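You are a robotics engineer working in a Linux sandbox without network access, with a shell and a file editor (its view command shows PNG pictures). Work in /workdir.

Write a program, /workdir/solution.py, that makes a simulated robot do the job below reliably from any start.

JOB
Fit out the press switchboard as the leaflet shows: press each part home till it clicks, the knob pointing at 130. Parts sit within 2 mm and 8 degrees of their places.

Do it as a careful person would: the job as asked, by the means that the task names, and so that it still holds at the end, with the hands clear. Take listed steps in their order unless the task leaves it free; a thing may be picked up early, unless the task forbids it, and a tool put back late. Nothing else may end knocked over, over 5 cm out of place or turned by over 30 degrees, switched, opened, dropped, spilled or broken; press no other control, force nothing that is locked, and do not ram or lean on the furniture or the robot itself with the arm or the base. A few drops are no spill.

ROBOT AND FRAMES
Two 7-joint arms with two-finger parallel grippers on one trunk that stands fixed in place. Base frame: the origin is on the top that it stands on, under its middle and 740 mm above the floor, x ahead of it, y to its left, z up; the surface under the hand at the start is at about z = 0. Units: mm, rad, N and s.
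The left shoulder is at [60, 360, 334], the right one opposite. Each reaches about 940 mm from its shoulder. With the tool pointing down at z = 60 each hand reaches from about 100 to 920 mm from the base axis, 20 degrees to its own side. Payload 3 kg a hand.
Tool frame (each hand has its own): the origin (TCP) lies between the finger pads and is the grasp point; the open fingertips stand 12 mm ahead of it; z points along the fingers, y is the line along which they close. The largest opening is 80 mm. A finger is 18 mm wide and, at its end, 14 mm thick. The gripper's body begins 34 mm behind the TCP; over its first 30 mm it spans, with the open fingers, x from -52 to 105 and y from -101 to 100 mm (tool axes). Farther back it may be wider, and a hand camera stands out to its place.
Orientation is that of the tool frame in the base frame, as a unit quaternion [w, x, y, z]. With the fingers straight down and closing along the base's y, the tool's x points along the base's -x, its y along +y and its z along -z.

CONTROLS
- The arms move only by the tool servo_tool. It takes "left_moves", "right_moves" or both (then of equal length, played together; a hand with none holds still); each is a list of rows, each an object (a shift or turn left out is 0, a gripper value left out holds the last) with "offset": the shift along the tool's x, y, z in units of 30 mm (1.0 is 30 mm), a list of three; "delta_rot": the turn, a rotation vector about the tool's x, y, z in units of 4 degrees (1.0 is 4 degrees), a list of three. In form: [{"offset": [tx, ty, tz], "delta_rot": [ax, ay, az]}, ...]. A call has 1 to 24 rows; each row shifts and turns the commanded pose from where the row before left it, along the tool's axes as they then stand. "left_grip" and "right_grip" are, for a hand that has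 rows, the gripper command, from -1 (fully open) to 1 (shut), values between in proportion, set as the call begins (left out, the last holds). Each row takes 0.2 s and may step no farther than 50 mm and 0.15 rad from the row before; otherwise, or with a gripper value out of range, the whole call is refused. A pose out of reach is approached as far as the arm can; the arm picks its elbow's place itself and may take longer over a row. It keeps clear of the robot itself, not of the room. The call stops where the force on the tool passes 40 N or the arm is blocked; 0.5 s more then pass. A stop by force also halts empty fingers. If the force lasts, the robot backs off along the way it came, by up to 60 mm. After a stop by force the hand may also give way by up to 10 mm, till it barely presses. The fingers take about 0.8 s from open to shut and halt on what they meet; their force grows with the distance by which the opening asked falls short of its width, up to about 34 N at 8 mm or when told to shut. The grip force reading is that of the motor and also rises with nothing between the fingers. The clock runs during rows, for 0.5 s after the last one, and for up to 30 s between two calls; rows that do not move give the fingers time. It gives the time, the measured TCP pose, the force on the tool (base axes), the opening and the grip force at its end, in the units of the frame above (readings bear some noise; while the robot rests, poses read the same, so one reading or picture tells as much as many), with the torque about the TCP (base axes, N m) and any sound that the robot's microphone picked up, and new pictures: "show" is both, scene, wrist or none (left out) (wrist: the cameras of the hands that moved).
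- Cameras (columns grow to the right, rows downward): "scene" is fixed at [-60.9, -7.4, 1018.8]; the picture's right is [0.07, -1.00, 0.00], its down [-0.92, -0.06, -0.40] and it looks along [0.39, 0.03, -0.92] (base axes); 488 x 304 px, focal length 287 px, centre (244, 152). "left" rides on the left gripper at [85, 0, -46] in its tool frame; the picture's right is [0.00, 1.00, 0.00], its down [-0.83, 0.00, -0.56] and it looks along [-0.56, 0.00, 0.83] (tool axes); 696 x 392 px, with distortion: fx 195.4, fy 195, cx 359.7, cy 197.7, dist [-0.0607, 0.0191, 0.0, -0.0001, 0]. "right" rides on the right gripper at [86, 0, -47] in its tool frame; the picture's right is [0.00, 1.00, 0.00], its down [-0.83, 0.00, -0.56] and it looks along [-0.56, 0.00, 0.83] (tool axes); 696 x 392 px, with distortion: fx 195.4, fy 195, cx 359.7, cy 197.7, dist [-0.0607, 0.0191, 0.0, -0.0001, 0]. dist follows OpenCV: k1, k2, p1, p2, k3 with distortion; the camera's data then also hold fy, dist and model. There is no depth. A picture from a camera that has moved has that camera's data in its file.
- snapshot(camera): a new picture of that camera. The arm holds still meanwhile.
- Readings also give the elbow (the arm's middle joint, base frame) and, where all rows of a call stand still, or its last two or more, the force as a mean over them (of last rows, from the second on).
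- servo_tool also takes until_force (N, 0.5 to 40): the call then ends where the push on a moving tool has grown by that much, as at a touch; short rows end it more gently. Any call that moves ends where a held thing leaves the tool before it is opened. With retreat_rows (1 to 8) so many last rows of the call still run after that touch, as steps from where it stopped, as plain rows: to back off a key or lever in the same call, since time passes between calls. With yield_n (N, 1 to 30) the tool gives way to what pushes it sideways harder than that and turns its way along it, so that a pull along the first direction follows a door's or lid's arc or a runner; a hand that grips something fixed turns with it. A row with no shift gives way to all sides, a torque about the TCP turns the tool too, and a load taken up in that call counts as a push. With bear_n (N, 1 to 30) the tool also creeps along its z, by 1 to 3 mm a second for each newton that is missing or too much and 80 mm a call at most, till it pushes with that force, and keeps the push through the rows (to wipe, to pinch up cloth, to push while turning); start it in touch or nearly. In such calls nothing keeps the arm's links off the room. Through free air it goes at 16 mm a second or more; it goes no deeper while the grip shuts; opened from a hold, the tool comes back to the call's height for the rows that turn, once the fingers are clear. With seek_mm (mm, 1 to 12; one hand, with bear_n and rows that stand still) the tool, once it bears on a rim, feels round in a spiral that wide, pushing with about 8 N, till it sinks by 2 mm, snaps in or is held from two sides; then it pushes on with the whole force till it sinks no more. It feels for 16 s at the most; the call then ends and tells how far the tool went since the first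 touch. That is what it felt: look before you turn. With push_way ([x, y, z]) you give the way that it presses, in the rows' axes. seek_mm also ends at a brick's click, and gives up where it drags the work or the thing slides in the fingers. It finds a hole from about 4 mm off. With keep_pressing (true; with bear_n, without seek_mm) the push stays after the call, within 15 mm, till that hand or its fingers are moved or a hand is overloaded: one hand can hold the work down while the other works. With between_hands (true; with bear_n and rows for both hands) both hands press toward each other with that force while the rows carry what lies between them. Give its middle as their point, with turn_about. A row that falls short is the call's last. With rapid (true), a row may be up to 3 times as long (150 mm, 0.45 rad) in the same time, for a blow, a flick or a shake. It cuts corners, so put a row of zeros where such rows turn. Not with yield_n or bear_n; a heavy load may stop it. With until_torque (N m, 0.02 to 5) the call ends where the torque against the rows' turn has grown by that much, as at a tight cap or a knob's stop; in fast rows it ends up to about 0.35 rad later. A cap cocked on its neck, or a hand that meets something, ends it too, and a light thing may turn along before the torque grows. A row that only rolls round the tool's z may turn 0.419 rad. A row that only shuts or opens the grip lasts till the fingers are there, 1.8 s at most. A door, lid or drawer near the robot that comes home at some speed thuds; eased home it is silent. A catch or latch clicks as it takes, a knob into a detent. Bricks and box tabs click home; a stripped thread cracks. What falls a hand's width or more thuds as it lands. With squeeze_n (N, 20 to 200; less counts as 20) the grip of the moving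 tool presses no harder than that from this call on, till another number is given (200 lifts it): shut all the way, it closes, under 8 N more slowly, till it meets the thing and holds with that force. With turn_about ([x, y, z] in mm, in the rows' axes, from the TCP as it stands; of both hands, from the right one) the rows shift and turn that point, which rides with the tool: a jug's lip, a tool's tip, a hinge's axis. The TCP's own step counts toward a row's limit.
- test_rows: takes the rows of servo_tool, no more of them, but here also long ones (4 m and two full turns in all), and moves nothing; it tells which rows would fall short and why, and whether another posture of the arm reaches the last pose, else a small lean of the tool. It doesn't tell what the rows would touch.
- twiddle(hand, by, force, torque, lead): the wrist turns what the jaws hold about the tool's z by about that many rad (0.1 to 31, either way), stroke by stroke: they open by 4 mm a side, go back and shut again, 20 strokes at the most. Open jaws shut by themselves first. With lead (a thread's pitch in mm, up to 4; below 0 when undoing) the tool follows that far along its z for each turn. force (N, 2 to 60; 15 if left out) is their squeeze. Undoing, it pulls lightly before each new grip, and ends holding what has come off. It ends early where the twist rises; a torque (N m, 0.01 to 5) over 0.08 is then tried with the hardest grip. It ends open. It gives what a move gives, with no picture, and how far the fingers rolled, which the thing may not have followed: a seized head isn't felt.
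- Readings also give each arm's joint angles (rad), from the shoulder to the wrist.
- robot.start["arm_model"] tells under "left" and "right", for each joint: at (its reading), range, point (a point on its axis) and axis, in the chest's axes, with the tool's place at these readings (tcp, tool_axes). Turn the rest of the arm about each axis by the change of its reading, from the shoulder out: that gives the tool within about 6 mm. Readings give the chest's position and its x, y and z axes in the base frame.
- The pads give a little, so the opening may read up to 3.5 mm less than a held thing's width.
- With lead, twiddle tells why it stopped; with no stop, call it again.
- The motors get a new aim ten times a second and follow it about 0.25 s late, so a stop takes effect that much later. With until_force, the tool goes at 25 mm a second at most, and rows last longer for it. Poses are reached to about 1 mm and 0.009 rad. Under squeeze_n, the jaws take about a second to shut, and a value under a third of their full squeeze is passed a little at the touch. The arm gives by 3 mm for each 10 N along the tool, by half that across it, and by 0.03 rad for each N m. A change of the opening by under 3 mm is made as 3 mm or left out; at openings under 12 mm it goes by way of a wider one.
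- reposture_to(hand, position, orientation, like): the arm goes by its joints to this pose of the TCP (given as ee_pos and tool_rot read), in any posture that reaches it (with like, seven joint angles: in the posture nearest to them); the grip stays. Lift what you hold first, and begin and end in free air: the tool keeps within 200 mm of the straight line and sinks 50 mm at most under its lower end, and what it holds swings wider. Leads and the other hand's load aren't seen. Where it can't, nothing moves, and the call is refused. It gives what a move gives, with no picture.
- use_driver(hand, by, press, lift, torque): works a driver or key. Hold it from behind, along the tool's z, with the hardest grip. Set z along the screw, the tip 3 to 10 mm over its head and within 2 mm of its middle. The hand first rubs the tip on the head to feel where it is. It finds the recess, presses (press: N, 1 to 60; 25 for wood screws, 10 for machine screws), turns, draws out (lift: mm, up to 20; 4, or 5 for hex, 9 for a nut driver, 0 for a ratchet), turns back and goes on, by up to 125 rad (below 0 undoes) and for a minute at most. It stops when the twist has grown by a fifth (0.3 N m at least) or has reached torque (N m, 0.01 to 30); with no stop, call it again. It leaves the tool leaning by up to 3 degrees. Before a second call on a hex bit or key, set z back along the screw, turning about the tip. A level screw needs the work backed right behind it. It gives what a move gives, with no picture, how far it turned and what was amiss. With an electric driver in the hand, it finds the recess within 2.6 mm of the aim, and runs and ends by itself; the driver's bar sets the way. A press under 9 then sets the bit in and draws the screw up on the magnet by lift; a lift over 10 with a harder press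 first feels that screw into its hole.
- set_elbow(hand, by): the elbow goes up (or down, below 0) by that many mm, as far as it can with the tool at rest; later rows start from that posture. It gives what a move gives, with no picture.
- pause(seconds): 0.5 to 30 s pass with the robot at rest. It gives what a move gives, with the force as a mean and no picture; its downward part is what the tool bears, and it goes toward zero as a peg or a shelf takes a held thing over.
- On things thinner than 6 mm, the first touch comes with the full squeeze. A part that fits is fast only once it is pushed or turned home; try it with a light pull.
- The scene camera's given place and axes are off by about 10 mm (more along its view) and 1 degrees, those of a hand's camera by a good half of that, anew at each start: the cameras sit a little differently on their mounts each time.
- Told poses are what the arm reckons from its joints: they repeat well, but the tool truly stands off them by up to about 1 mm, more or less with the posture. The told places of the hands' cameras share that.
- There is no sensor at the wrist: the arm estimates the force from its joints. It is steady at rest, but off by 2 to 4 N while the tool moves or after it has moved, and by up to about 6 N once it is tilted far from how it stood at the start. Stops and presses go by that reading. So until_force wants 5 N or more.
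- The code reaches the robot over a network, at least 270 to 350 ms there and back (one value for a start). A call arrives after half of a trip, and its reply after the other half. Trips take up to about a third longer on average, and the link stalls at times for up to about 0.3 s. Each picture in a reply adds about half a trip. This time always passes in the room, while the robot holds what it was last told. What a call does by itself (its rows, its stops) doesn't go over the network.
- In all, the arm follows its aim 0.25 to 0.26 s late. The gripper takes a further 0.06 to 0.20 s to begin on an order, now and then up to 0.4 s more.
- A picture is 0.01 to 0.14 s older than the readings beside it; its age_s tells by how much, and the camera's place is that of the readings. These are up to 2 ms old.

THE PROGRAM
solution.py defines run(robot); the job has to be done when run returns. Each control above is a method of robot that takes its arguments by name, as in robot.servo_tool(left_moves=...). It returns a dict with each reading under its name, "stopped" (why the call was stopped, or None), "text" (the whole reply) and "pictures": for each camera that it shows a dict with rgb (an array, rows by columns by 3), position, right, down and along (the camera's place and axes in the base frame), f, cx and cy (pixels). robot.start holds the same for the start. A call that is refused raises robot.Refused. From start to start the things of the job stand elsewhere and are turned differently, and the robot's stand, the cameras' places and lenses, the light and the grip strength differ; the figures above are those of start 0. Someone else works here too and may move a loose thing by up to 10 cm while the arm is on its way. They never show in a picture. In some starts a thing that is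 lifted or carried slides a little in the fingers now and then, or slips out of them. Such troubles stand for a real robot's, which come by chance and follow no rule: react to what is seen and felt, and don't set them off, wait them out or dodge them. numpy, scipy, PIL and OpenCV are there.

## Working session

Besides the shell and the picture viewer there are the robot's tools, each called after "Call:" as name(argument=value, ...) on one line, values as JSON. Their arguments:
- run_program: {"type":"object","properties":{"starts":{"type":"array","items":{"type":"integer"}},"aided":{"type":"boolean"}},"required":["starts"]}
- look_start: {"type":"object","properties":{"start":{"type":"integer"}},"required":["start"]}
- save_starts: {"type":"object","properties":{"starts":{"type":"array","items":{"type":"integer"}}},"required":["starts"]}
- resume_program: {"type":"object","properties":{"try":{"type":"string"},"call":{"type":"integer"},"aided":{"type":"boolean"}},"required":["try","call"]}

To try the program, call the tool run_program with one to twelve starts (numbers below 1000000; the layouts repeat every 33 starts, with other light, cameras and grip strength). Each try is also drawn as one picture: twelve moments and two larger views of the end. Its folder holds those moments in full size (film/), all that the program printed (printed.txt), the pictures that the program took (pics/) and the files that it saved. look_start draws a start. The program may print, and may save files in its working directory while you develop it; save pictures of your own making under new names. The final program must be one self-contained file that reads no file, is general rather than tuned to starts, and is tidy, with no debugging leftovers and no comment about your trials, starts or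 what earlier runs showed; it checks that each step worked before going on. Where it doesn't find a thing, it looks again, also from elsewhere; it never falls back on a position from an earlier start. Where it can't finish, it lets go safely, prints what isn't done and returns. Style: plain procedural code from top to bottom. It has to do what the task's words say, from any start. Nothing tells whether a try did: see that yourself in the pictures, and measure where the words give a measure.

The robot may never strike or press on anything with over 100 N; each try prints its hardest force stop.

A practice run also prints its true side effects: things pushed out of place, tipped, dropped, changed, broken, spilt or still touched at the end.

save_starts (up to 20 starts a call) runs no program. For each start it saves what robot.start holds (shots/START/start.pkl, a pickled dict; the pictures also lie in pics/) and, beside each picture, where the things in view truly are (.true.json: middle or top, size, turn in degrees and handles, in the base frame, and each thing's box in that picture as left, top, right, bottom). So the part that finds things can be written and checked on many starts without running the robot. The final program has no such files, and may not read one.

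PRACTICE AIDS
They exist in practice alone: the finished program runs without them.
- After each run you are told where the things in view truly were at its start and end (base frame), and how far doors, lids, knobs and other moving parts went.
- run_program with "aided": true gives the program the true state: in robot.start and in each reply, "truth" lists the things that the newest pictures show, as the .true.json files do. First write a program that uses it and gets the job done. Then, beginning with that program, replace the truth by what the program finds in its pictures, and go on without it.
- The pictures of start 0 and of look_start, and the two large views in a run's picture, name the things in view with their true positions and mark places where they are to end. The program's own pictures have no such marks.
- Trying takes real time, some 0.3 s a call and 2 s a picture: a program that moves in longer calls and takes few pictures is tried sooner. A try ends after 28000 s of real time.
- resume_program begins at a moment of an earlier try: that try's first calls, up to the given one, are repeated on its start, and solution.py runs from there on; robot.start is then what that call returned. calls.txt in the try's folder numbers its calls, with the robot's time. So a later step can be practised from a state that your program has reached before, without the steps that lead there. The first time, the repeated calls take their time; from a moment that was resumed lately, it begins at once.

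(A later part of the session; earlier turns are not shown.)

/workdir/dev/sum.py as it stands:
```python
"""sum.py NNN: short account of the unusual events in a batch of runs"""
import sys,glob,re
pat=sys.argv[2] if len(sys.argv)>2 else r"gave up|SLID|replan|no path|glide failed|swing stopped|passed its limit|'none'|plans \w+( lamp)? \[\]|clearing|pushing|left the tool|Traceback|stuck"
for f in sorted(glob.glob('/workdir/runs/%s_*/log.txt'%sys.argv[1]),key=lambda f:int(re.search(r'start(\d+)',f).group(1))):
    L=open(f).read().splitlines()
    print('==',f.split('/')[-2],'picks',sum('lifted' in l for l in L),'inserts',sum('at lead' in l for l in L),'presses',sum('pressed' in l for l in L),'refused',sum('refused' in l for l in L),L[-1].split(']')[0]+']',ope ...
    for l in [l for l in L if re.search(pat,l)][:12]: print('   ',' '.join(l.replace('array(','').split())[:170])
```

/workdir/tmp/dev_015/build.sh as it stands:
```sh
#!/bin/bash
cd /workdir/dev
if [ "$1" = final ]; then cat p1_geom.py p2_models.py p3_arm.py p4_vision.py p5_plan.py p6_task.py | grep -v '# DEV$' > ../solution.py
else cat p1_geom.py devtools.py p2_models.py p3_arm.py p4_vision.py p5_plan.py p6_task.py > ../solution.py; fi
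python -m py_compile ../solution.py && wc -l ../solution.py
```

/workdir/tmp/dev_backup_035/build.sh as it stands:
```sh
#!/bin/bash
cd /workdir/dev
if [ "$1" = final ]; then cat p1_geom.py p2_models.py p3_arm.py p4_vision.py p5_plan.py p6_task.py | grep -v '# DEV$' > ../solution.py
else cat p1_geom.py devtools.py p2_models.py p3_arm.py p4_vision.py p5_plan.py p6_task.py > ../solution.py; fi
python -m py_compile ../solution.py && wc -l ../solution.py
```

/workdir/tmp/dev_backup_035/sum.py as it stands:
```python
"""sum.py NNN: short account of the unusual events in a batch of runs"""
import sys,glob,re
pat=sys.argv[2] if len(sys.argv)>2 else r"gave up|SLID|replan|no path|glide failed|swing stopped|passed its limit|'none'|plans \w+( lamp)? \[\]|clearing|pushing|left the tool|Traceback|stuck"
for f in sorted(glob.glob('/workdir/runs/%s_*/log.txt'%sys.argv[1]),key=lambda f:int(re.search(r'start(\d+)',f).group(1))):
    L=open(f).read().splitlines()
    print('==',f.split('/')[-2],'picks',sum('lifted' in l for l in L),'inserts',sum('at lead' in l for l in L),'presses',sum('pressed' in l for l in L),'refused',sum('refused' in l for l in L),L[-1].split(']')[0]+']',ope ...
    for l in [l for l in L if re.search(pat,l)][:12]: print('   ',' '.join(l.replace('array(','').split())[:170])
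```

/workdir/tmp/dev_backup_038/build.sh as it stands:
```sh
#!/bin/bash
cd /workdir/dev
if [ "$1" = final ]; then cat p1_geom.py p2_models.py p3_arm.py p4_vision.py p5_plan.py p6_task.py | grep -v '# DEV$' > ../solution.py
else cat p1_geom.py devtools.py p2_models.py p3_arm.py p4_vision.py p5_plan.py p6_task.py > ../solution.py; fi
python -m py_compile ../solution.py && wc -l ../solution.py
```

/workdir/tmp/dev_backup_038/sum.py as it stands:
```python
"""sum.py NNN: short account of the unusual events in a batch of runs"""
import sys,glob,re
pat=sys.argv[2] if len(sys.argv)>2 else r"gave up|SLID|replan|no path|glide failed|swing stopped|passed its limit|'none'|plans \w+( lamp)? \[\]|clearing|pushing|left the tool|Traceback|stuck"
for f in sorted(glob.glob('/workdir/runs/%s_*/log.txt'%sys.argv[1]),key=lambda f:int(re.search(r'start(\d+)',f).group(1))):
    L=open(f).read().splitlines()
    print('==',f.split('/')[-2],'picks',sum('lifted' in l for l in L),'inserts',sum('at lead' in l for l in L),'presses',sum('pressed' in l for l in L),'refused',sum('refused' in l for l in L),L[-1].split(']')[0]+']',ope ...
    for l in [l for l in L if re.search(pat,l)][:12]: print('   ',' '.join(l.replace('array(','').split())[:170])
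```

```bash
cd /workdir; dev/build.sh; grep -v "  still\|  board" runs/039_start84/log.txt | sed -n 1,32p | cut -c1-200; python dev/sum.py 039 | cut -c1-200 | head -30
```

```text
2184 ../solution.py
[361|2|v48] measured fuse right 0.23 (array([-279.7,   94.2,    9.4]), array([-0.7,  0.7,  0.1]), [-20, -20])
[368|3|v49] measured fuse right 0.11 (array([-281.2,   83.7,    7.8]), array([ 0.8, -0.3, -0.5]), [-97, -97])
[391|4|v53] sightings fuse [array([-274.4,   94.6])]
[409|5|v56] measured fuse left 0.55 (array([-272. ,   94.4,   17.8]), array([-0.,  0.,  1.]), [233, 233])
[409|14|v56] plans fuse ['left w60 cost 10.4 b2>b2 az90 lay [  -0. -193.   25.] [-0.   1.   0.3] THEN left w44 cost 6.6 b42>c64 az90', 'left w60 cost 10.9 b56>c18 az-30 lay [  46. -284.   26.] [-0.  -
[432|19|v56] refused left [-1.26, 0.74, 1.9, 2.66, -1.33, 1.33, -3.11] [-1.73, 0.85, 1.63, 2.92, -1.33, 0.85, -2.94] it found no way there; nothing moved
[442|19|v56] out of reach left [-1.93, 0.38, 1.92, 2.98, -0.89, 0.43, -3.2] [352.1 275.   28.4] left hand would fall short: row 5 (row 5: joint 4 at its end (1 is at the shoulder); short by 6.0 mm and
[442|19|v56] refused left [-1.93, 0.38, 1.92, 2.98, -0.89, 0.43, -3.2] [-1.73, 0.85, 1.63, 2.92, -1.33, 0.85, -2.94] it found no way there; nothing moved
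[450|19|v56] out of reach left [-1.92, 0.39, 1.92, 2.98, -0.9, 0.43, -3.19] [352.1 275.   28.4] left hand would fall short: row 5 (row 5: joint 4 at its end (1 is at the shoulder); short by 6.0 mm and
[450|19|v56] refused left [-1.92, 0.39, 1.92, 2.98, -0.9, 0.43, -3.19] [-1.73, 0.85, 1.63, 2.92, -1.33, 0.85, -2.94] it found no way there; nothing moved
[459|19|v56] out of reach left [-1.93, 0.39, 1.93, 2.98, -0.89, 0.43, -3.21] [352.1 275.   28.4] left hand would fall short: row 5 (row 5: joint 4 at its end (1 is at the shoulder); short by 6.0 mm an
[459|24|v56] plans fuse ['left w60 cost 10.9 b56>c18 az-30 lay [  46. -284.   26.] [-0.  -1.   0.3] THEN left w44 cost 6.7 b42>c64 az90', 'right w60 cost 10.4 b2>b2 az-0 lay [  67. -280.   25.] [-0.  
[484|29|v57]   at pick [-0.2  0.3  0.6] [-0.1  0.   0.1] None [-1.2, -0.2, 1.4]
[486|29|v57]   gripped 59.5 60.0 [-1.5, 0.3, 0.7]
[488|29|v57]   lifted [-0.  -0.1 14.4] [-0.1  0.   0.1] None [-0.6, -0.2, -1.6]
[490|29|v57]   carry True [[113.0, 136.0, 150.0], [138.0, 97.0, 150.0], [170.0, 52.0, 150.0], [210.0, -0.0, 150.0], [262.0, -59.0, 150.0], [328.0, -126.0, 150.0], [410.0, -202.0, 115.0]]
[506|30|v57]   laid [0.4 0.1 1.3] [ 0.1  0.2 -0.2] None
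[517|31|v60] measured fuse left 0.54 (array([  39.5, -280.1,   23.7]), array([ 0. , -1. ,  0.3]), [242, 242])
[517|33|v60] plans fuse ['left w44 cost 6.7 b42>c64 az90', 'left w60 cost 11.1 b10>b10 az-30 lay [-226. -196.   13.] [-0.   1.   0.3] THEN left w44 cost 6.4 b42>c64 az90']
[532|33|v61]   at pick [ 0.5  0.5 -0.2] [-0.1 -0.  -0.1] None [-1.5, -1.5, 1.2]
[535|33|v61]   gripped 43.2 44.0 [-1.0, -1.5, 0.8]
[537|33|v61]   lifted [-0.6 -0.1 14.3] [ 0. -0. -0.] None [-0.7, -0.7, -1.7]
[538|33|v61]   carry True [[407.0, -110.0, 196.0], [417.0, -35.0, 196.0], [419.0, 34.0, 196.0], [415.0, 96.0, 196.0], [405.0, 153.0, 136.0]]
[549|33|v62]   in hand 0.40 49 
[552|33|v62]   at lead [0.1 0.9 0.4] [-0.   0.1  0.2] None
[560|33|v62]   pushed [2.1 0.5 5.8] [-1.5 -0.3 -0.1] [] stopped in row 10 (left hand): it sank and bears again, or is held from two sides; the commanded pose is now the measured one a turn about the t
[586|34|v62]   touched [ 1.  -0.3  3.2] [-0.2 -0.  -0.1] [] stopped in row 12 (right hand): the force on the tool changed by as much as was asked; the commanded pose now lies on the row's line, as far
[589|34|v62]     heard snap press_home seat_part
[589|34|v62]   pressed [ 1.  -0.6 -0.6] [ 0.2  0.  -0. ] ['snap'] None [-2.4, -2.3, 18.2]
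[591|36|v62] plans fuse ['right w60 cost 10.6 b2>b2 az90 lay [  -0. -193.   25.] [-0.   1.   0.3] THEN left w44 cost 6.2 c26>b80 az90']
[605|38|v63]   at pick [ 0.1 -0.1 -0.2] [-0.1  0.1  0.1] None [-0.4, 0.6, 0.7]
[606|38|v63]   gripped 59.5 60.0 [-0.5, 0.6, 0.7]
== 039_start84 picks 15 inserts 8 presses 7 refused 3 [1410|100|v111] left: []
    [683|41|v68] in hand 0.06 -35 SLID
    [683|41|v68] gave up fuse 0.0 False [405.3 201.5 132.6] ['snap'] None
```

Call:
run_program(starts=[200,201,202,203,204,205,206,207,208,209,210,211])

```text
start 200: the program ran to its end; ended at 764 s after 402 calls; force stops 0; side effects: none; picture: runs/040_start200/film.png
truly, at the start (base frame, mm): fuse carrier middle [303.0, -136.0, 24.0], turned 142.0 degrees; fuse carrier middle [207.0, -272.0, 14.0], turned 175.0 degrees; heater relay middle [362.0, -289.0, 27.0], turned -61.0 degrees; press timer middle [445.0, -108.0, 34.0], turned 73.0 degrees; red pilot lamp middle [161.0, -787.0, 11.0], turned 22.0 degrees; green pilot lamp middle [272.0, -739.0, 23.0], turned -75.0 degrees; heat knob middle [284.0, -844.0, 22.0], turned 106.0 degrees; terminal cover middle [399.0, -748.0, 23.0], turned 94.0 degrees; press switchboard middle [365.0, -470.0, 41.0], turned -90.0 degrees; electrical parts board middle [365.0, -470.0, 13.0], turned -90.0 degrees; blue work shorts middle [626.0, -130.0, 33.0], its own corners (two of the hem, then the upper outer ends) [[574.0, -122.0, 1.0], [579.0, -239.0, 1.0], [687.0, -253.0, 3.0], [714.0, -104.0, 3.0]], the middle of its top edge [643.0, -208.0, 1.0], 18% lying open; switchboard leaflet middle [627.0, -644.0, 133.0], turned -92.0 degrees
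truly, at the end (base frame, mm): fuse carrier middle [406.0, -358.0, 74.0], turned 90.0 degrees; fuse carrier middle [406.0, -408.0, 74.0], turned -90.0 degrees; heater relay middle [410.0, -480.0, 82.0], turned -90.0 degrees; press timer middle [410.0, -562.0, 89.0], turned -90.0 degrees; red pilot lamp middle [317.0, -358.0, 70.0], turned -34.0 degrees; green pilot lamp middle [317.0, -408.0, 70.0], turned 56.0 degrees; heat knob middle [313.0, -480.0, 65.0], turned -89.0 degrees; terminal cover middle [313.0, -562.0, 63.0], turned 90.0 degrees
All parts have clicked home.

start 201: the program ran to its end; ended at 1116 s after 540 calls; force stops 0; side effects: none; picture: runs/040_start201/film.png
truly, at the start (base frame, mm): fuse carrier middle [271.0, 416.0, 24.0], turned -119.0 degrees; fuse carrier middle [250.0, 276.0, 24.0], turned 162.0 degrees; heater relay middle [475.0, 403.0, 27.0], turned 100.0 degrees; press timer middle [402.0, 419.0, 34.0], turned 91.0 degrees; red pilot lamp middle [285.0, -288.0, 23.0], turned -28.0 degrees; green pilot lamp middle [230.0, -342.0, 11.0], turned -117.0 degrees; heat knob middle [311.0, -151.0, 22.0], turned 16.0 degrees; terminal cover middle [444.0, -133.0, 23.0], turned 136.0 degrees; blue work shorts middle [626.0, 419.0, 33.0], its own corners (two of the hem, then the upper outer ends) [[574.0, 428.0, 1.0], [579.0, 311.0, 1.0], [687.0, 297.0, 3.0], [714.0, 446.0, 3.0]], the middle of its top edge [642.0, 341.0, 1.0], 18% lying open; switchboard leaflet middle [621.0, -82.0, 133.0], turned -90.0 degrees; press switchboard middle [365.0, 80.0, 41.0], turned -90.0 degrees; electrical parts board middle [365.0, 80.0, 13.0], turned -90.0 degrees
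truly, at the end (base frame, mm): fuse carrier middle [405.0, 142.0, 74.0], turned 90.0 degrees; fuse carrier middle [405.0, 192.0, 74.0], turned 90.0 degrees; heater relay middle [410.0, 70.0, 82.0], turned -90.0 degrees; press timer middle [410.0, -12.0, 89.0], turned -90.0 degrees; red pilot lamp middle [317.0, 192.0, 70.0], turned -153.0 degrees; green pilot lamp middle [317.0, 142.0, 70.0], turned -96.0 degrees; heat knob middle [313.0, 70.0, 65.0], turned -90.0 degrees; terminal cover middle [313.0, -12.0, 63.0], turned -90.0 degrees
All parts have clicked home.

start 202: the program ran to its end; ended at 1129 s after 543 calls; force stops 0; side effects: none; picture: runs/040_start202/film.png
truly, at the start (base frame, mm): fuse carrier middle [289.0, 312.0, 24.0], turned -162.0 degrees; fuse carrier middle [193.0, 283.0, 19.0], turned 141.0 degrees; heater relay middle [390.0, 327.0, 27.0], turned 17.0 degrees; press timer middle [374.0, 187.0, 34.0], turned 174.0 degrees; red pilot lamp middle [282.0, -396.0, 23.0], turned 150.0 degrees; green pilot lamp middle [244.0, -345.0, 23.0], turned 37.0 degrees; heat knob middle [261.0, -295.0, 22.0], turned 111.0 degrees; terminal cover middle [408.0, -288.0, 23.0], turned 19.0 degrees; switchboard leaflet middle [624.0, -244.0, 133.0], turned -90.0 degrees; blue work shorts middle [626.0, 319.0, 33.0], its own corners (two of the hem, then the upper outer ends) [[574.0, 328.0, 1.0], [579.0, 211.0, 1.0], [687.0, 197.0, 3.0], [714.0, 346.0, 3.0]], the middle of its top edge [642.0, 241.0, 1.0], 18% lying open; press switchboard middle [365.0, -20.0, 41.0], turned -90.0 degrees; electrical parts board middle [365.0, -20.0, 13.0], turned -90.0 degrees
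truly, at the end (base frame, mm): fuse carrier middle [405.0, 42.0, 74.0], turned -90.0 degrees; heater relay middle [410.0, -30.0, 82.0], turned -90.0 degrees; press timer middle [410.0, -112.0, 89.0], turned -90.0 degrees; red pilot lamp middle [317.0, 92.0, 70.0], turned 31.0 degrees; green pilot lamp middle [317.0, 42.0, 70.0], turned 53.0 degrees; heat knob middle [313.0, -30.0, 65.0], turned -90.0 degrees; terminal cover middle [313.0, -112.0, 63.0], turned 90.0 degrees
All parts have clicked home.

start 203: the program ran to its end; ended at 1207 s after 595 calls; force stops 0; side effects: none; picture: runs/040_start203/film.png
truly, at the start (base frame, mm): fuse carrier middle [186.0, -100.0, 24.0], turned -79.0 degrees; fuse carrier middle [385.0, -33.0, 22.0], turned 56.0 degrees; heater relay middle [296.0, -246.0, 28.0], turned -48.0 degrees; press timer middle [193.0, -194.0, 34.0], turned 163.0 degrees; red pilot lamp middle [200.0, -625.0, 23.0], turned -57.0 degrees; green pilot lamp middle [255.0, -728.0, 23.0], turned -23.0 degrees; heat knob middle [163.0, -772.0, 17.0], turned -157.0 degrees; terminal cover middle [325.0, -680.0, 23.0], turned 148.0 degrees; blue work shorts middle [576.0, -81.0, 33.0], its own corners (two of the hem, then the upper outer ends) [[524.0, -72.0, 1.0], [529.0, -189.0, 1.0], [637.0, -203.0, 3.0], [664.0, -54.0, 3.0]], the middle of its top edge [592.0, -159.0, 1.0], 18% lying open
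truly, at the end (base frame, mm): fuse carrier middle [355.0, -358.0, 74.0], turned 90.0 degrees; fuse carrier middle [355.0, -308.0, 74.0], turned 90.0 degrees; heater relay middle [360.0, -430.0, 82.0], turned -90.0 degrees; press timer middle [360.0, -512.0, 89.0], turned -90.0 degrees; red pilot lamp middle [267.0, -308.0, 70.0], turned 101.0 degrees; green pilot lamp middle [267.0, -358.0, 70.0], turned 84.0 degrees; heat knob middle [263.0, -430.0, 65.0], turned -90.0 degrees; terminal cover middle [263.0, -512.0, 63.0], turned -90.0 degrees; wooden stacking cup middle [260.0, 590.0, 17.0], turned -90.0 degrees
All parts have clicked home.

start 204: the program ran to its end; ended at 1652 s after 772 calls; force stops 0; side effects: none; picture: runs/040_start204/film.png
truly, at the start (base frame, mm): fuse carrier middle [206.0, 244.0, 12.0], turned 0.0 degrees; fuse carrier middle [260.0, 384.0, 24.0], turned -63.0 degrees; heater relay middle [411.0, 477.0, 22.0], turned 90.0 degrees; press timer middle [372.0, 298.0, 34.0], turned 99.0 degrees; red pilot lamp middle [272.0, -92.0, 23.0], turned 129.0 degrees; green pilot lamp middle [239.0, -213.0, 23.0], turned 71.0 degrees; heat knob middle [242.0, -320.0, 16.0], turned 176.0 degrees; terminal cover middle [404.0, -111.0, 23.0], turned -122.0 degrees; switchboard leaflet middle [623.0, -151.0, 133.0], turned -90.0 degrees; blue work shorts middle [626.0, 420.0, 33.0], its own corners (two of the hem, then the upper outer ends) [[573.0, 428.0, 1.0], [578.0, 311.0, 1.0], [687.0, 297.0, 3.0], [714.0, 446.0, 3.0]], the middle of its top edge [642.0, 342.0, 1.0], 18% lying open; press switchboard middle [365.0, 80.0, 41.0], turned -90.0 degrees; electrical parts board middle [365.0, 80.0, 13.0],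 turned -90.0 degrees; green tray middle [380.0, 742.0, 20.0], turned -90.0 degrees
truly, at the end (base frame, mm): fuse carrier middle [405.0, 142.0, 74.0], turned 90.0 degrees; fuse carrier middle [405.0, 192.0, 74.0], turned -90.0 degrees; heater relay middle [410.0, 70.0, 82.0], turned -90.0 degrees; press timer middle [410.0, -12.0, 89.0], turned -90.0 degrees; red pilot lamp middle [317.0, 192.0, 70.0], turned -148.0 degrees; green pilot lamp middle [317.0, 142.0, 70.0], turned -141.0 degrees; heat knob middle [313.0, 70.0, 65.0], turned -89.0 degrees; terminal cover middle [313.0, -12.0, 63.0], turned 90.0 degrees
All parts have clicked home.

start 205: the program ran to its end; ended at 1016 s after 507 calls; force stops 0; side effects: none; picture: runs/040_start205/film.png
truly, at the start (base frame, mm): fuse carrier middle [327.0, 4.0, 24.0], turned -62.0 degrees; fuse carrier middle [361.0, -156.0, 24.0], turned 9.0 degrees; heater relay middle [248.0, -178.0, 27.0], turned 168.0 degrees; press timer middle [425.0, -160.0, 49.0], turned -90.0 degrees; red pilot lamp middle [237.0, -611.0, 23.0], turned 139.0 degrees; green pilot lamp middle [262.0, -811.0, 11.0], turned 40.0 degrees; heat knob middle [288.0, -659.0, 22.0], turned -32.0 degrees; terminal cover middle [463.0, -594.0, 23.0], turned -174.0 degrees; blue work shorts middle [626.0, -30.0, 33.0], its own corners (two of the hem, then the upper outer ends) [[574.0, -22.0, 1.0], [579.0, -139.0, 1.0], [687.0, -153.0, 3.0], [714.0, -4.0, 3.0]], the middle of its top edge [642.0, -108.0, 1.0], 18% lying open; press switchboard middle [365.0, -370.0, 41.0], turned -90.0 degrees
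truly, at the end (base frame, mm): fuse carrier middle [406.0, -308.0, 74.0], turned 90.0 degrees; fuse carrier middle [406.0, -258.0, 74.0], turned 90.0 degrees; heater relay middle [410.0, -380.0, 82.0], turned -90.0 degrees; press timer middle [410.0, -462.0, 89.0], turned -90.0 degrees; red pilot lamp middle [317.0, -258.0, 70.0], turned 98.0 degrees; green pilot lamp middle [317.0, -308.0, 70.0], turned 18.0 degrees; heat knob middle [313.0, -380.0, 65.0], turned -90.0 degrees; terminal cover middle [313.0, -462.0, 63.0], turned 90.0 degrees; wooden stacking cup middle [310.0, 640.0, 17.0], turned -90.0 degrees
All parts have clicked home.

start 206: the program ran to its end; ended at 879 s after 426 calls; force stops 0; side effects: none; picture: runs/040_start206/film.png
truly, at the start (base frame, mm): fuse carrier middle [401.0, -12.0, 24.0], turned -109.0 degrees; fuse carrier middle [230.0, -133.0, 26.0], turned 92.0 degrees; heater relay middle [337.0, -41.0, 28.0], turned 167.0 degrees; press timer middle [425.0, -152.0, 34.0], turned 15.0 degrees; red pilot lamp middle [232.0, -607.0, 23.0], turned -73.0 degrees; green pilot lamp middle [186.0, -798.0, 11.0], turned 98.0 degrees; heat knob middle [204.0, -694.0, 22.0], turned 116.0 degrees; terminal cover middle [316.0, -626.0, 23.0], turned 22.0 degrees; blue work shorts middle [576.0, -31.0, 33.0], its own corners (two of the hem, then the upper outer ends) [[524.0, -22.0, 1.0], [529.0, -139.0, 1.0], [637.0, -153.0, 3.0], [664.0, -4.0, 3.0]], the middle of its top edge [592.0, -109.0, 1.0], 18% lying open
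truly, at the end (base frame, mm): fuse carrier middle [356.0, -258.0, 74.0], turned 90.0 degrees; fuse carrier middle [355.0, -308.0, 74.0], turned -90.0 degrees; heater relay middle [360.0, -380.0, 82.0], turned -90.0 degrees; press timer middle [360.0, -462.0, 89.0], turned -90.0 degrees; red pilot lamp middle [267.0, -258.0, 70.0], turned -108.0 degrees; green pilot lamp middle [267.0, -308.0, 70.0], turned -51.0 degrees; heat knob middle [263.0, -380.0, 65.0], turned -89.0 degrees; terminal cover middle [263.0, -462.0, 63.0], turned 91.0 degrees
All parts have clicked home.

start 207: the program ran to its end; ended at 1270 s after 569 calls; force stops 0; side effects: none; picture: runs/040_start207/film.png
truly, at the start (base frame, mm): fuse carrier middle [206.0, 117.0, 19.0], turned -128.0 degrees; fuse carrier middle [212.0, 249.0, 12.0], turned 180.0 degrees; heater relay middle [351.0, 454.0, 27.0], turned 108.0 degrees; press timer middle [425.0, 290.0, 49.0], turned -90.0 degrees; red pilot lamp middle [145.0, -199.0, 11.0], turned 143.0 degrees; green pilot lamp middle [309.0, -222.0, 23.0], turned -167.0 degrees; heat knob middle [253.0, -312.0, 16.0], turned 44.0 degrees; terminal cover middle [387.0, -157.0, 23.0], turned 27.0 degrees; switchboard leaflet middle [626.0, -122.0, 133.0], turned -90.0 degrees; press switchboard middle [365.0, 80.0, 41.0], turned -90.0 degrees; blue work shorts middle [626.0, 419.0, 33.0], its own corners (two of the hem, then the upper outer ends) [[574.0, 428.0, 1.0], [579.0, 311.0, 1.0], [687.0, 297.0, 3.0], [714.0, 446.0, 3.0]], the middle of its top edge [642.0, 341.0, 1.0], 18% lying open; electrical parts board middle [365.0, 80.0, 13.0], turned -90.0 degrees
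truly, at the end (base frame, mm): fuse carrier middle [406.0, 142.0, 74.0], turned 90.0 degrees; fuse carrier middle [466.0, -120.0, 31.0], turned -150.0 degrees; heater relay middle [351.0, 454.0, 27.0], turned 108.0 degrees; press timer middle [425.0, -240.0, 46.0], turned 150.0 degrees; red pilot lamp middle [145.0, -199.0, 11.0], turned 143.0 degrees; green pilot lamp middle [309.0, -222.0, 23.0], turned -167.0 degrees; heat knob middle [253.0, -312.0, 16.0], turned 44.0 degrees; terminal cover middle [387.0, -157.0, 23.0], turned 28.0 degrees
A move broke off: matmul: Input operand 1 has a mismatch in its core dimension 0, with gufunc signature (n?,k),(k,m?)->(n?,m?) (size 4 is different from 0)
A move broke off: matmul: Input operand 1 has a mismatch in its core dimension 0, with gufunc signature (n?,k),(k,m?)->(n?,m?) (size 4 is different from 0)
A move broke off: matmul: Input operand 1 has a mismatch in its core dimension 0, with gufunc signature (n?,k),(k,m?)->(n?,m?) (size 4 is different from 0)
Not done: fuse, relay, timer, red lamp, green lamp, knob, cover

start 208: the program ran to its end; ended at 1345 s after 652 calls; force stops 0; side effects: none; picture: runs/040_start208/film.png
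truly, at the start (base frame, mm): fuse carrier middle [419.0, -269.0, 35.0], turned -154.0 degrees; fuse carrier middle [204.0, -537.0, 19.0], turned 162.0 degrees; heater relay middle [443.0, -91.0, 27.0], turned 91.0 degrees; press timer middle [202.0, -395.0, 29.0], turned -180.0 degrees; red pilot lamp middle [145.0, -864.0, 11.0], turned -138.0 degrees; green pilot lamp middle [262.0, -658.0, 23.0], turned 50.0 degrees; heat knob middle [313.0, -880.0, 10.0], turned -61.0 degrees; terminal cover middle [347.0, -733.0, 23.0], turned -153.0 degrees; blue work shorts middle [626.0, -130.0, 33.0], its own corners (two of the hem, then the upper outer ends) [[574.0, -122.0, 1.0], [579.0, -239.0, 1.0], [687.0, -253.0, 3.0], [714.0, -104.0, 3.0]], the middle of its top edge [643.0, -208.0, 1.0], 18% lying open
truly, at the end (base frame, mm): fuse carrier middle [406.0, -409.0, 74.0], turned 90.0 degrees; fuse carrier middle [406.0, -359.0, 74.0], turned -90.0 degrees; heater relay middle [411.0, -481.0, 82.0], turned -90.0 degrees; press timer middle [411.0, -563.0, 89.0], turned -90.0 degrees; red pilot lamp middle [318.0, -359.0, 70.0], turned -132.0 degrees; green pilot lamp middle [318.0, -409.0, 70.0], turned -106.0 degrees; heat knob middle [314.0, -481.0, 65.0], turned -91.0 degrees; terminal cover middle [314.0, -563.0, 63.0], turned -90.0 degrees
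All parts have clicked home.

start 209: the program ran to its end; ended at 1094 s after 540 calls; force stops 0; side effects: none; picture: runs/040_start209/film.png
truly, at the start (base frame, mm): fuse carrier middle [207.0, 287.0, 19.0], turned -131.0 degrees; fuse carrier middle [209.0, 394.0, 20.0], turned 140.0 degrees; heater relay middle [284.0, 245.0, 27.0], turned -178.0 degrees; press timer middle [409.0, 452.0, 34.0], turned 77.0 degrees; red pilot lamp middle [238.0, -343.0, 11.0], turned -29.0 degrees; green pilot lamp middle [275.0, -260.0, 23.0], turned 156.0 degrees; heat knob middle [299.0, -335.0, 10.0], turned -88.0 degrees; terminal cover middle [361.0, -148.0, 23.0], turned -166.0 degrees; switchboard leaflet middle [613.0, -143.0, 133.0], turned -90.0 degrees; blue work shorts middle [626.0, 419.0, 33.0], its own corners (two of the hem, then the upper outer ends) [[574.0, 428.0, 1.0], [579.0, 311.0, 1.0], [687.0, 297.0, 3.0], [714.0, 446.0, 3.0]], the middle of its top edge [642.0, 341.0, 1.0], 18% lying open; press switchboard middle [365.0, 80.0, 41.0], turned -90.0 degrees; electrical parts board middle [365.0, 80.0, 13.0], turned -90.0 degrees
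truly, at the end (base frame, mm): fuse carrier middle [405.0, 142.0, 74.0], turned 90.0 degrees; fuse carrier middle [405.0, 192.0, 74.0], turned 90.0 degrees; heater relay middle [410.0, 70.0, 82.0], turned -90.0 degrees; press timer middle [411.0, -13.0, 89.0], turned -90.0 degrees; red pilot lamp middle [317.0, 192.0, 70.0], turned 37.0 degrees; green pilot lamp middle [317.0, 142.0, 70.0], turned -134.0 degrees; heat knob middle [313.0, 70.0, 65.0], turned -89.0 degrees; terminal cover middle [313.0, -12.0, 63.0], turned -90.0 degrees
All parts have clicked home.

start 210: the program ran to its end; ended at 1132 s after 579 calls; force stops 0; side effects: none; picture: runs/040_start210/film.png
truly, at the start (base frame, mm): fuse carrier middle [428.0, 453.0, 24.0], turned 115.0 degrees; fuse carrier middle [201.0, -23.0, 19.0], turned -170.0 degrees; heater relay middle [235.0, 187.0, 27.0], turned -174.0 degrees; press timer middle [335.0, 457.0, 34.0], turned 98.0 degrees; red pilot lamp middle [185.0, -246.0, 11.0], turned 173.0 degrees; green pilot lamp middle [248.0, -220.0, 23.0], turned -16.0 degrees; heat knob middle [264.0, -310.0, 17.0], turned -72.0 degrees; terminal cover middle [425.0, -105.0, 23.0], turned -73.0 degrees; blue work shorts middle [626.0, 419.0, 33.0], its own corners (two of the hem, then the upper outer ends) [[574.0, 428.0, 1.0], [579.0, 311.0, 1.0], [687.0, 297.0, 3.0], [714.0, 446.0, 3.0]], the middle of its top edge [642.0, 341.0, 1.0], 18% lying open; switchboard leaflet middle [626.0, -173.0, 133.0], turned -90.0 degrees; press switchboard middle [365.0, 80.0, 41.0], turned -90.0 degrees; electrical parts board middle [365.0, 80.0, 13.0], turned -90.0 degrees
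truly, at the end (base frame, mm): fuse carrier middle [406.0, 142.0, 74.0], turned 90.0 degrees; fuse carrier middle [405.0, 192.0, 74.0], turned -90.0 degrees; heater relay middle [410.0, 70.0, 82.0], turned -90.0 degrees; press timer middle [410.0, -12.0, 89.0], turned -90.0 degrees; red pilot lamp middle [317.0, 192.0, 70.0], turned -80.0 degrees; green pilot lamp middle [317.0, 142.0, 70.0], turned -147.0 degrees; heat knob middle [313.0, 70.0, 65.0], turned -90.0 degrees; terminal cover middle [313.0, -12.0, 63.0], turned 89.0 degrees
All parts have clicked home.

start 211: the program ran to its end; ended at 1185 s after 582 calls; force stops 2, the hardest at 40 N; side effects: none; picture: runs/040_start211/film.png
truly, at the start (base frame, mm): fuse carrier middle [372.0, 268.0, 24.0], turned -103.0 degrees; fuse carrier middle [209.0, -20.0, 12.0], turned -174.0 degrees; heater relay middle [234.0, 162.0, 27.0], turned 159.0 degrees; press timer middle [412.0, 346.0, 34.0], turned 73.0 degrees; red pilot lamp middle [292.0, -191.0, 23.0], turned -21.0 degrees; green pilot lamp middle [241.0, -358.0, 23.0], turned 23.0 degrees; heat knob middle [262.0, -270.0, 22.0], turned 171.0 degrees; terminal cover middle [349.0, -276.0, 23.0], turned -76.0 degrees; blue work shorts middle [626.0, 319.0, 33.0], its own corners (two of the hem, then the upper outer ends) [[574.0, 328.0, 1.0], [579.0, 211.0, 1.0], [687.0, 197.0, 3.0], [714.0, 346.0, 3.0]], the middle of its top edge [642.0, 241.0, 1.0], 18% lying open; switchboard leaflet middle [621.0, -198.0, 133.0], turned -93.0 degrees; press switchboard middle [365.0, -20.0, 41.0], turned -90.0 degrees; electrical parts board middle [365.0, -20.0, 13.0], turned -90.0 degrees
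truly, at the end (base frame, mm): fuse carrier middle [406.0, 92.0, 74.0], turned 90.0 degrees; fuse carrier middle [405.0, 42.0, 74.0], turned 90.0 degrees; heater relay middle [410.0, -30.0, 82.0], turned -90.0 degrees; press timer middle [410.0, -112.0, 89.0], turned -90.0 degrees; red pilot lamp middle [317.0, 92.0, 70.0], turned 141.0 degrees; green pilot lamp middle [317.0, 42.0, 70.0], turned 108.0 degrees; heat knob middle [313.0, -30.0, 65.0], turned -90.0 degrees; terminal cover middle [313.0, -112.0, 63.0], turned -90.0 degrees
All parts have clicked home.
```

```bash
cd /workdir; grep -v "  still\|  board" runs/040_start207/log.txt | sed -n '/plans/,$p' | cut -c1-210 | head -90; ls runs/040_start202/film | head -30
```

```text
[211|30|v37] plans fuse ['left w44 cost 11.1 b15>c2 az-0 lay [-227.  -40.   13.] [-0.   1.   0.3] THEN left w44 cost 7.0 b38>c68 az90', 'right w60 cost 11.9 b22>b22 az-120 lay [  36. -346.   25.] [-0.   1.   0.
[211|47|v37] clearing timer left w44 cost 2.3 b20>b20 az150 lay [  60. -320.   23.] [-0. -0. -1.] THEN right w44 cost 0.7 b0>c0 az37
[249|47|v38]   at pick [ 0.4 -0.2  0. ] [ 0.2  0.  -0.2] None [0.8, 0.5, -1.0]
[252|47|v38]   gripped 43.8 44.0 [1.2, 0.9, -1.1]
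[254|47|v38]   lifted [-0.1 -0.2 13.5] [ 0.1 -0.1 -0.1] None [0.6, 0.2, -3.2]
[256|47|v38]   carry True [[450.0, 224.0, 161.0], [469.0, 151.0, 161.0], [478.0, 67.0, 161.0], [476.0, -26.0, 161.0], [459.0, -129.0, 161.0], [424.0, -240.0, 144.0]]
[270|47|v38]   laid [-0.9  0.1  0.8] [-0. -0. -0.] None
[291|49|v41] measured timer left 0.50 (array([  60.4, -320.3,   45.2]), array([-0.,  0., -1.]), [303, 190, 184, 170, 60, 20, -6, -7])
[291|54|v41] plans fuse ['left w60 cost 9.9 b22>b18 az-0 lay [-227.   -0.   13.] [-0.   1.   0.3] THEN left w44 cost 6.1 b42>c64 az90', 'right w60 cost 22.0 c26>b48 az30 lay [-220. -140.   26.] [-0. -0.  1.] TH
[308|60|v41] refused left [-0.18, 0.61, 1.21, 2.22, -0.69, 1.05, 0.71] [-0.7, 0.99, 1.66, 2.86, -1.32, 1.42, 0.74] it found no way there; nothing moved
[328|60|v42]   at pick [ 0.5 -0.5  0.2] [ 0.2 -0.   0.1] None [1.3, -0.9, 0.1]
[331|60|v42]   gripped 59.5 60.0 [1.6, -1.1, 0.0]
[333|60|v42]   lifted [-0.1  0.4 14.1] [ 0.  -0.1  0.1] None [1.7, -0.1, -2.5]
[335|61|v42]   carry False [[484.0, 129.0, 223.0], [408.0, -97.0, 279.0], [137.0, 80.0, 107.0]]
[340|61|v42] refused left [-0.42, 0.51, 1.31, 2.06, 0.07, 0.95, 1.12] [-0.77, 0.96, 1.49, 2.9, -1.11, 0.84, 1.84] it found no way there; nothing moved
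[365|61|v42]   laid [0.4 0.2 2.5] [ 0.1 -0.1 -0. ] stopped in row 6 (left hand): the force on the tool changed by as much as was asked; the commanded pose now lies on the row's line, as far along as the tool go
[385|62|v44] refused left [-1.56, 0.23, 1.6, 2.62, -1.67, 0.36, 1.2] [-1.25, 0.29, 2.2, 2.96, -2.21, 0.06, 1.21] it found no way there; nothing moved
[408|63|v45] measured fuse left 0.58 (array([-221.3,   -0.2,   10.8]), array([ 0. , -1. ,  0.3]), [240, 240])
[408|65|v45] plans fuse ['left w44 cost 6.1 b42>c64 az90', 'left w60 cost 13.8 b6>b6 az-30 lay [-226. -196.   13.] [-0.   1.   0.3] THEN left w44 cost 6.4 b42>c64 az90']
[428|65|v46]   at pick [-0.2  0.  -0.5] [ 0.2 -0.1  0. ] None [0.1, -1.3, 0.0]
[431|65|v46]   gripped 43.2 44.0 [-0.1, -0.7, -1.1]
[432|66|v46]   lifted [-0.5  0.  13.7] [ 0.1 -0.1  0. ] None [0.7, 0.3, -2.3]
[434|66|v46]   carry True [[210.0, 49.0, 150.0], [262.0, 27.0, 150.0], [313.0, 22.0, 150.0], [357.0, 34.0, 150.0], [388.0, 63.0, 150.0], [404.0, 105.0, 150.0], [405.0, 152.0, 135.0]]
[446|66|v47]   in hand 0.43 55 
[450|66|v47]   at lead [-0.2 -0.4 -0.2] [-0.1  0.1  0.2] None
[455|66|v47]   pushed [0.3 1.5 4.2] [-1.1  0.1  0.1] [] stopped in row 10 (left hand): it sank and bears again, or is held from two sides; the commanded pose is now the measured one a turn about the tool's z of
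[480|66|v47]   touched [ 0.2 -0.2  4.4] [-0.1  0.1 -0.1] [] stopped in row 10 (right hand): the force on the tool changed by as much as was asked; the commanded pose now lies on the row's line, as far along as 
[482|66|v47]     heard snap press_home seat_part
[482|66|v47]   pressed [ 0.7 -0.5 -0. ] [-0.7  0.2 -0.1] ['snap'] None [-1.6, -1.9, 16.3]
[485|68|v47] plans fuse ['left w60 cost 15.1 b10>b10 az-120 lay [-224.   34.   13.] [-0.   1.   0.3] THEN left w44 cost 8.2 c26>b80 az90']
[511|72|v48]   at pick [-0.3 -0.3  0.2] [-0.1  0.1 -0.1] None [0.8, 0.8, 0.5]
[514|72|v48]   gripped 59.5 60.0 [1.1, 0.2, -0.2]
[516|72|v48]   lifted [ 0.2 -0.1 13.6] [-0.2  0.1 -0.1] None [2.2, 0.9, -1.9]
[517|72|v48]   carry False [[424.0, 69.0, 237.0], [555.0, -32.0, 330.0], [246.0, -58.0, 184.0], [145.0, 119.0, 102.0]]
[520|72|v48] refused left [0.96, -0.06, -0.43, 2.4, -2.58, -0.16, -3.04] [0.21, 0.08, 0.51, 2.16, -1.41, 0.54, -1.53] it found no way there; nothing moved
[543|72|v48] refused left [-0.35, 0.68, 1.49, 2.34, -0.62, 1.06, -0.08] [-0.73, 1.14, 1.61, 2.97, -1.43, 1.32, 0.12] it found no way there; nothing moved
[557|72|v48] out of reach left [-1.02, 0.41, 2.06, 3.03, -0.93, 0.64, -0.15] [145.1 119.5  16. ] left hand would fall short: row 5, 6, 7, 8, 9 (row 5: joint 4 at its end (1 is at the shoulder); short by 7.0 mm 
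[557|72|v48]   carry True [[145.0, 119.0, 117.0], [145.0, 119.0, 117.0], [145.0, 119.0, 102.0]]
[557|72|v48] refused left [-1.02, 0.41, 2.06, 3.03, -0.93, 0.64, -0.15] [-0.82, 0.91, 1.76, 2.99, -1.25, 1.12, 0.04] it found no way there; nothing moved
[566|72|v48] refused left [-1.07, 0.51, 2.11, 3.03, -0.93, 0.74, -0.16] [-0.75, 1.31, 1.64, 2.97, -1.44, 1.5, 0.12] it found no way there; nothing moved
[579|72|v48] refused left [-1.04, 0.52, 2.08, 3.03, -0.95, 0.76, -0.14] [-0.73, 1.14, 1.61, 2.97, -1.43, 1.32, 0.12] it found no way there; nothing moved
[590|72|v48] out of reach left [-1.03, 0.41, 2.07, 3.03, -0.93, 0.64, -0.16] [145.1 119.5  16. ] left hand would fall short: row 5, 6, 7, 8, 9 (row 5: joint 4 at its end (1 is at the shoulder); short by 7.0 mm 
[590|72|v48]   carry True [[145.0, 120.0, 117.0], [145.0, 120.0, 117.0], [145.0, 119.0, 102.0]]
[590|72|v48] refused left [-1.03, 0.41, 2.07, 3.03, -0.93, 0.64, -0.16] [-0.75, 1.32, 1.64, 2.97, -1.44, 1.5, 0.12] it found no way there; nothing moved
[603|72|v48] refused left [-1.04, 0.53, 2.07, 3.03, -0.96, 0.77, -0.14] [-0.75, 1.31, 1.64, 2.97, -1.44, 1.5, 0.12] it found no way there; nothing moved
[615|73|v48] refused left [-1.05, 0.52, 2.09, 3.03, -0.95, 0.75, -0.14] [-0.73, 1.14, 1.61, 2.97, -1.43, 1.32, 0.12] it found no way there; nothing moved
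[627|73|v48] out of reach left [-1.03, 0.41, 2.07, 3.03, -0.93, 0.64, -0.15] [145.1 119.5  16. ] left hand would fall short: row 5, 6, 7, 8, 9 (row 5: joint 4 at its end (1 is at the shoulder); short by 7.0 mm 
[627|73|v48] replan left w60 cost 26.9 b10>b10 az90 lay [-220.    7.   13.] [-0.   1.   0.3] THEN none
[627|74|v48]   carry False [[413.0, -4.0, 191.0], [390.0, -38.0, 193.0], [145.0, 81.0, 103.0]]
[642|74|v48]   laid [ 0.2  0.6 13.5] [-0.1 -0.  -0.1] stopped in row 5 (left hand): the force on the tool changed by as much as was asked; the commanded pose now lies on the row's line, as far along as the tool
[673|76|v51] measured fuse left 0.61 (array([-219.5,    0.5,   10.6]), array([-0. ,  1. ,  0.3]), [274, 274])
[673|78|v51] plans fuse ['left w60 cost 10.0 c2>c2 az60 lay [-224.   -6.   13.] [-0.   1.   0.3] THEN left w44 cost 7.3 c26>b80 az90']
[686|81|v51] refused left [-0.52, 0.67, 1.36, 2.23, -0.66, 1.2, -2.96] [-0.71, 0.98, 1.57, 2.92, -1.41, 1.03, -2.55] it found no way there; nothing moved
[700|81|v51] out of reach left [-0.9, 0.35, 1.9, 2.99, -0.88, 0.46, -2.84] [145.9  85.1  15. ] left hand would fall short: row 7, 8, 9 (row 7: joint 3, 4, 7 at its end (1 is at the shoulder); short by 12.0 mm a
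[700|81|v51] refused left [-0.9, 0.35, 1.9, 2.99, -0.88, 0.46, -2.84] [-0.71, 0.98, 1.57, 2.92, -1.41, 1.03, -2.55] it found no way there; nothing moved
[710|81|v51] out of reach left [-0.88, 0.35, 1.89, 2.98, -0.89, 0.46, -2.83] [145.9  85.1  15. ] left hand would fall short: row 6, 7, 8, 9 (row 6: joint 3, 4, 7 at its end (1 is at the shoulder); short by 5.0 
[710|81|v51] refused left [-0.88, 0.35, 1.89, 2.98, -0.89, 0.46, -2.83] [-0.71, 0.98, 1.57, 2.92, -1.41, 1.03, -2.55] it found no way there; nothing moved
[720|81|v51] out of reach left [-0.88, 0.35, 1.89, 2.99, -0.89, 0.46, -2.84] [145.9  85.1  15. ] left hand would fall short: row 7, 8, 9 (row 7: joint 3, 4, 7 at its end (1 is at the shoulder); short by 12.0 mm
[720|83|v51] plans fuse ['left w60 cost 22.8 c26>b48 az-30 lay [-220. -180.   26.] [-0. -0.  1.] THEN none']
[730|87|v51] refused left [-0.94, 0.51, 1.77, 2.82, -1.32, 0.37, -1.73] [-0.85, 0.59, 1.66, 2.89, -1.58, 0.29, -0.61] it found no way there; nothing moved
[737|87|v51] refused left [-1.18, 0.23, 2.07, 2.96, -1.04, -0.07, -0.96] [-0.83, 0.64, 1.41, 2.98, -2.24, 0.3, 1.13] it found no way there; nothing moved
[743|87|v51] glide failed left None [  3.9 -13.5   7.2] [ -0.3  -4.7 -11.4]
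[743|88|v51] refused left [-1.3, 0.27, 2.16, 3.04, -0.99, -0.06, -0.69] [-0.83, 0.64, 1.41, 2.98, -2.24, 0.3, 1.13] it found no way there; nothing moved
[747|88|v51] glide failed left None [ 8.2 -9.  -0.5] [ -0.4  -5.  -10. ]
[747|88|v51] refused left [-1.3, 0.27, 2.16, 3.04, -0.99, -0.06, -0.69] [-0.83, 0.64, 1.41, 2.98, -2.24, 0.3, 1.13] it found no way there; nothing moved
[751|88|v51] glide failed left None [ 8.2 -9.  -0.5] [ -0.4  -5.  -10. ]
[751|90|v51] plans fuse ['left w60 cost 26.1 b22>b22 az-0 lay [-213. -180.   13.] [-0.   1.   0.3] THEN none']
[751|100|v51] clearing fuse right pushing [ -0. -24.   0.] cost -13.6 b11 z 18
[783|100|v52]   at pick [-0.2 -0.6 -0.1] [ 0.1 -0.1 -0.1] None [-0.9, 0.1, 0.6]
[786|100|v52]   shoved [ -0.5 -24.2   0.2] [ 0.1 -0.1 -0.1] None [-0.4, -0.4, -0.3]
[802|102|v55] measured fuse right 0.57 (array([-220.5,  -12.5,   10.9]), array([ 0. , -1. ,  0.3]), [223, 223])
[802|104|v55] plans fuse ['right w60 cost 22.5 c22>b52 az30 lay [-220. -180.   26.] [-0. -0.  1.] THEN none']
[824|108|v56]   at pick [-0.1  0.2  0.1] [ 0.2 -0.1 -0.1] None [-0.4, -2.2, 0.4]
[826|108|v56]   gripped 59.5 60.0 [-0.4, -2.6, 0.1]
[828|108|v56]   lifted [-0.2 -0.3 13.8] [ 0.1 -0.1 -0.2] None [-1.2, 1.2, -2.0]
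[829|108|v56]   carry True [[147.0, 42.0, 171.0], [149.0, 15.0, 171.0], [150.0, -11.0, 171.0], [150.0, -35.0, 171.0], [150.0, -57.0, 171.0], [150.0, -78.0, 171.0], [149.0, -98.0, 111.0]]
[847|108|v56]   laid [ 0.  -0.4  0.3] [0.  0.1 0. ] None
[871|109|v59] measured fuse right 0.62 (array([-219.9, -179.9,   17.9]), array([-0., -0.,  1.]), [298, 298])
[871|112|v59] plans fuse ['right w60 cost 20.9 b48>c26 az30 lay [-214. -156.   13.] [-0.   1.   0.3] THEN none']
[892|116|v60]   at pick [-0.1 -0.3 -0.5] [-0.2 -0.1  0. ] None [-3.7, -0.6, -1.0]
[895|116|v60]   gripped 59.5 60.0 [-4.4, -0.7, -0.1]
[897|116|v60]   lifted [-0.5  0.4 13.7] [-0.2 -0.2  0. ] None [-2.9, 1.2, -2.8]
[898|116|v60]   carry True [[161.0, -60.0, 146.0], [169.0, -32.0, 146.0], [172.0, -19.0, 146.0], [169.0, -24.0, 146.0], [161.0, -46.0, 146.0], [150.0, -77.0, 104.0]]
[915|116|v60]   laid [-0.3 -0.1  0.9] [ 0.2 -0.1 -0.1] stopped in row 6 (right hand): the force on the tool changed by as much as was asked; the commanded pose now lies on the row's line, as far along as the to
[938|117|v63] measured fuse right 0.48 (array([-220. , -160.2,   11.1]), array([0. , 1. , 0.3]), [168, 168])
[938|119|v63] plans fuse ['right w60 cost 22.2 b50>c24 az-150 lay [ 100. -200.   38.] [-0. -0.  1.] THEN none']
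[961|122|v64]   at pick [ 0.4  0.2 -0.1] [ 0.3  0.1 -0. ] None [-2.0, 0.5, 0.8]
[964|122|v64]   gripped 59.5 60.0 [-2.3, 2.1, 0.3]
[966|122|v64]   lifted [-0.2 -0.4 14. ] [-0.2 -0.3 -0. ] None [-1.7, 1.4, -3.5]
[967|122|v64]   carry True [[217.0, -67.0, 140.0], [292.0, -69.0, 140.0], [374.0, -87.0, 140.0], [460.0, -123.0, 125.0]]
00_0s.png
01_39s.png
02_76s.png
03_120s.png
04_176s.png
05_274s.png
06_365s.png
07_506s.png
08_700s.png
09_867s.png
10_1012s.png
11_1129s.png
```

```bash
cd /workdir; grep -v "  still\|  board" runs/040_start207/log.txt | sed -n '/^\[967/,$p' | cut -c1-250 | head -48
```

```text
[967|122|v64]   carry True [[217.0, -67.0, 140.0], [292.0, -69.0, 140.0], [374.0, -87.0, 140.0], [460.0, -123.0, 125.0]]
[979|122|v64]   laid [-0.3  0.3 -0.3] [ 0.  -0.2  0.2] None
[998|124|v67] measured fuse right 0.63 (array([ 101. , -199.8,   30. ]), array([0., 0., 1.]), [309, 309])
[998|126|v67] plans fuse ['right w60 cost 23.3 b0>c0 az-150 lay [ 100. -200.   38.] [-0. -0.  1.] THEN none']
[998|132|v67] Traceback Traceback (most recent call last):
  File "solution.py", line 2133, in make_a_move
    part, leg = next_leg(job, kind)
                ~~~~~~~~^^^^^^^^^^^
  File "solution.py", line 1636, in next_leg
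    for part, leg in itertools.chain(blockers, plans):
                     ~~~~~~~~~~~~~~~^^^^^^^^^^^^^^^^^
  File "solution.py", line 1634, in <genexpr>
    blockers = ((blocker, plan_leg(job, blocker)) for part in wanted if least > 9
                          ~~~~~~~~^^^^^^^^^^^^^^
  File "solution.py", line 1515, in plan_leg
    return best_laying(job, part, grasps, blocks, hands, cost_of(direct)) or direct
           ~~~~~~~~~~~^^^^^^^^^^^^^^^^^^^^^^^^^^^^^^^^^^^^^^^^^^^^^^^^^^^
  File "solution.py", line 1482, in best_laying
    extra = np.array([tightness(moves @ tool, width, spread, blocks) - tightness(tool[None], width, spread, FLOOR)
                                ~~~~~~^~~~~~
ValueError: matmul: Input operand 1 has a mismatch in its core dimension 0, with gufunc signature (n?,k),(k,m?)->(n?,m?) (size 4 is different from 0)

[998|132|v67] stuck fuse
[1017|133|v70] measured fuse right 0.64 (array([ 101. , -199.6,   30.1]), array([ 0., -0.,  1.]), [320, 320])
[1037|134|v73] measured relay left 0.48 (array([-14.1, 374. ,  26.3]), array([0., 1., 0.]), [189, 103, 98, 85])
[1052|135|v76] measured timer left 0.47 (array([  60. , -320. ,   45.3]), array([-0., -0., -1.]), [253, 155, 144, 132, 23, -15, -18, -35])
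[1076|137|v79] measured red lamp left 0.57 (array([-219.2, -278.9,   10.7]), array([ 1. , -0.2,  0.1]), [106])
[1089|137|v82] measured green lamp left 0.51 (array([ -55.2, -302.4,   22.2]), array([1. , 0.1, 0.1]), [107])
[1113|139|v86] measured knob left 0.37 (array([-111.8, -392.5,   15.7]), array([-0.3,  0.4, -0.9]), [66, -9, -9, -29, -40, -48, -52, -56, -72])
[1131|140|v89] measured cover left 0.62 (array([  22.2, -236.9,   22.6]), array([ 0., -0., -1.]), [238, 238, 110, 110, 94, 94, 66, 66])
[1131|141|v89] Traceback Traceback (most recent call last):
  File "solution.py", line 2133, in make_a_move
    part, leg = next_leg(job, kind)
                ~~~~~~~~^^^^^^^^^^^
  File "solution.py", line 1630, in next_leg
    plans = sorted(((part, plan_leg(job, part)) for part in wanted),
                   key=lambda plan: cost_of(plan[1]) + 3 * plan[0]["misses"])
  File "solution.py", line 1630, in <genexpr>
    plans = sorted(((part, plan_leg(job, part)) for part in wanted),
                           ~~~~~~~~^^^^^^^^^^^
  File "solution.py", line 1515, in plan_leg
    return best_laying(job, part, grasps, blocks, hands, cost_of(direct)) or direct
           ~~~~~~~~~~~^^^^^^^^^^^^^^^^^^^^^^^^^^^^^^^^^^^^^^^^^^^^^^^^^^^
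  File "solution.py", line 1482, in best_laying
    extra = np.array([tightness(moves @ tool, width, spread, blocks) - tightness(tool[None], width, spread, FLOOR)
                                ~~~~~~^~~~~~
ValueError: matmul: Input operand 1 has a mismatch in its core dimension 0, with gufunc signature (n?,k),(k,m?)->(n?,m?) (size 4 is different from 0)
```

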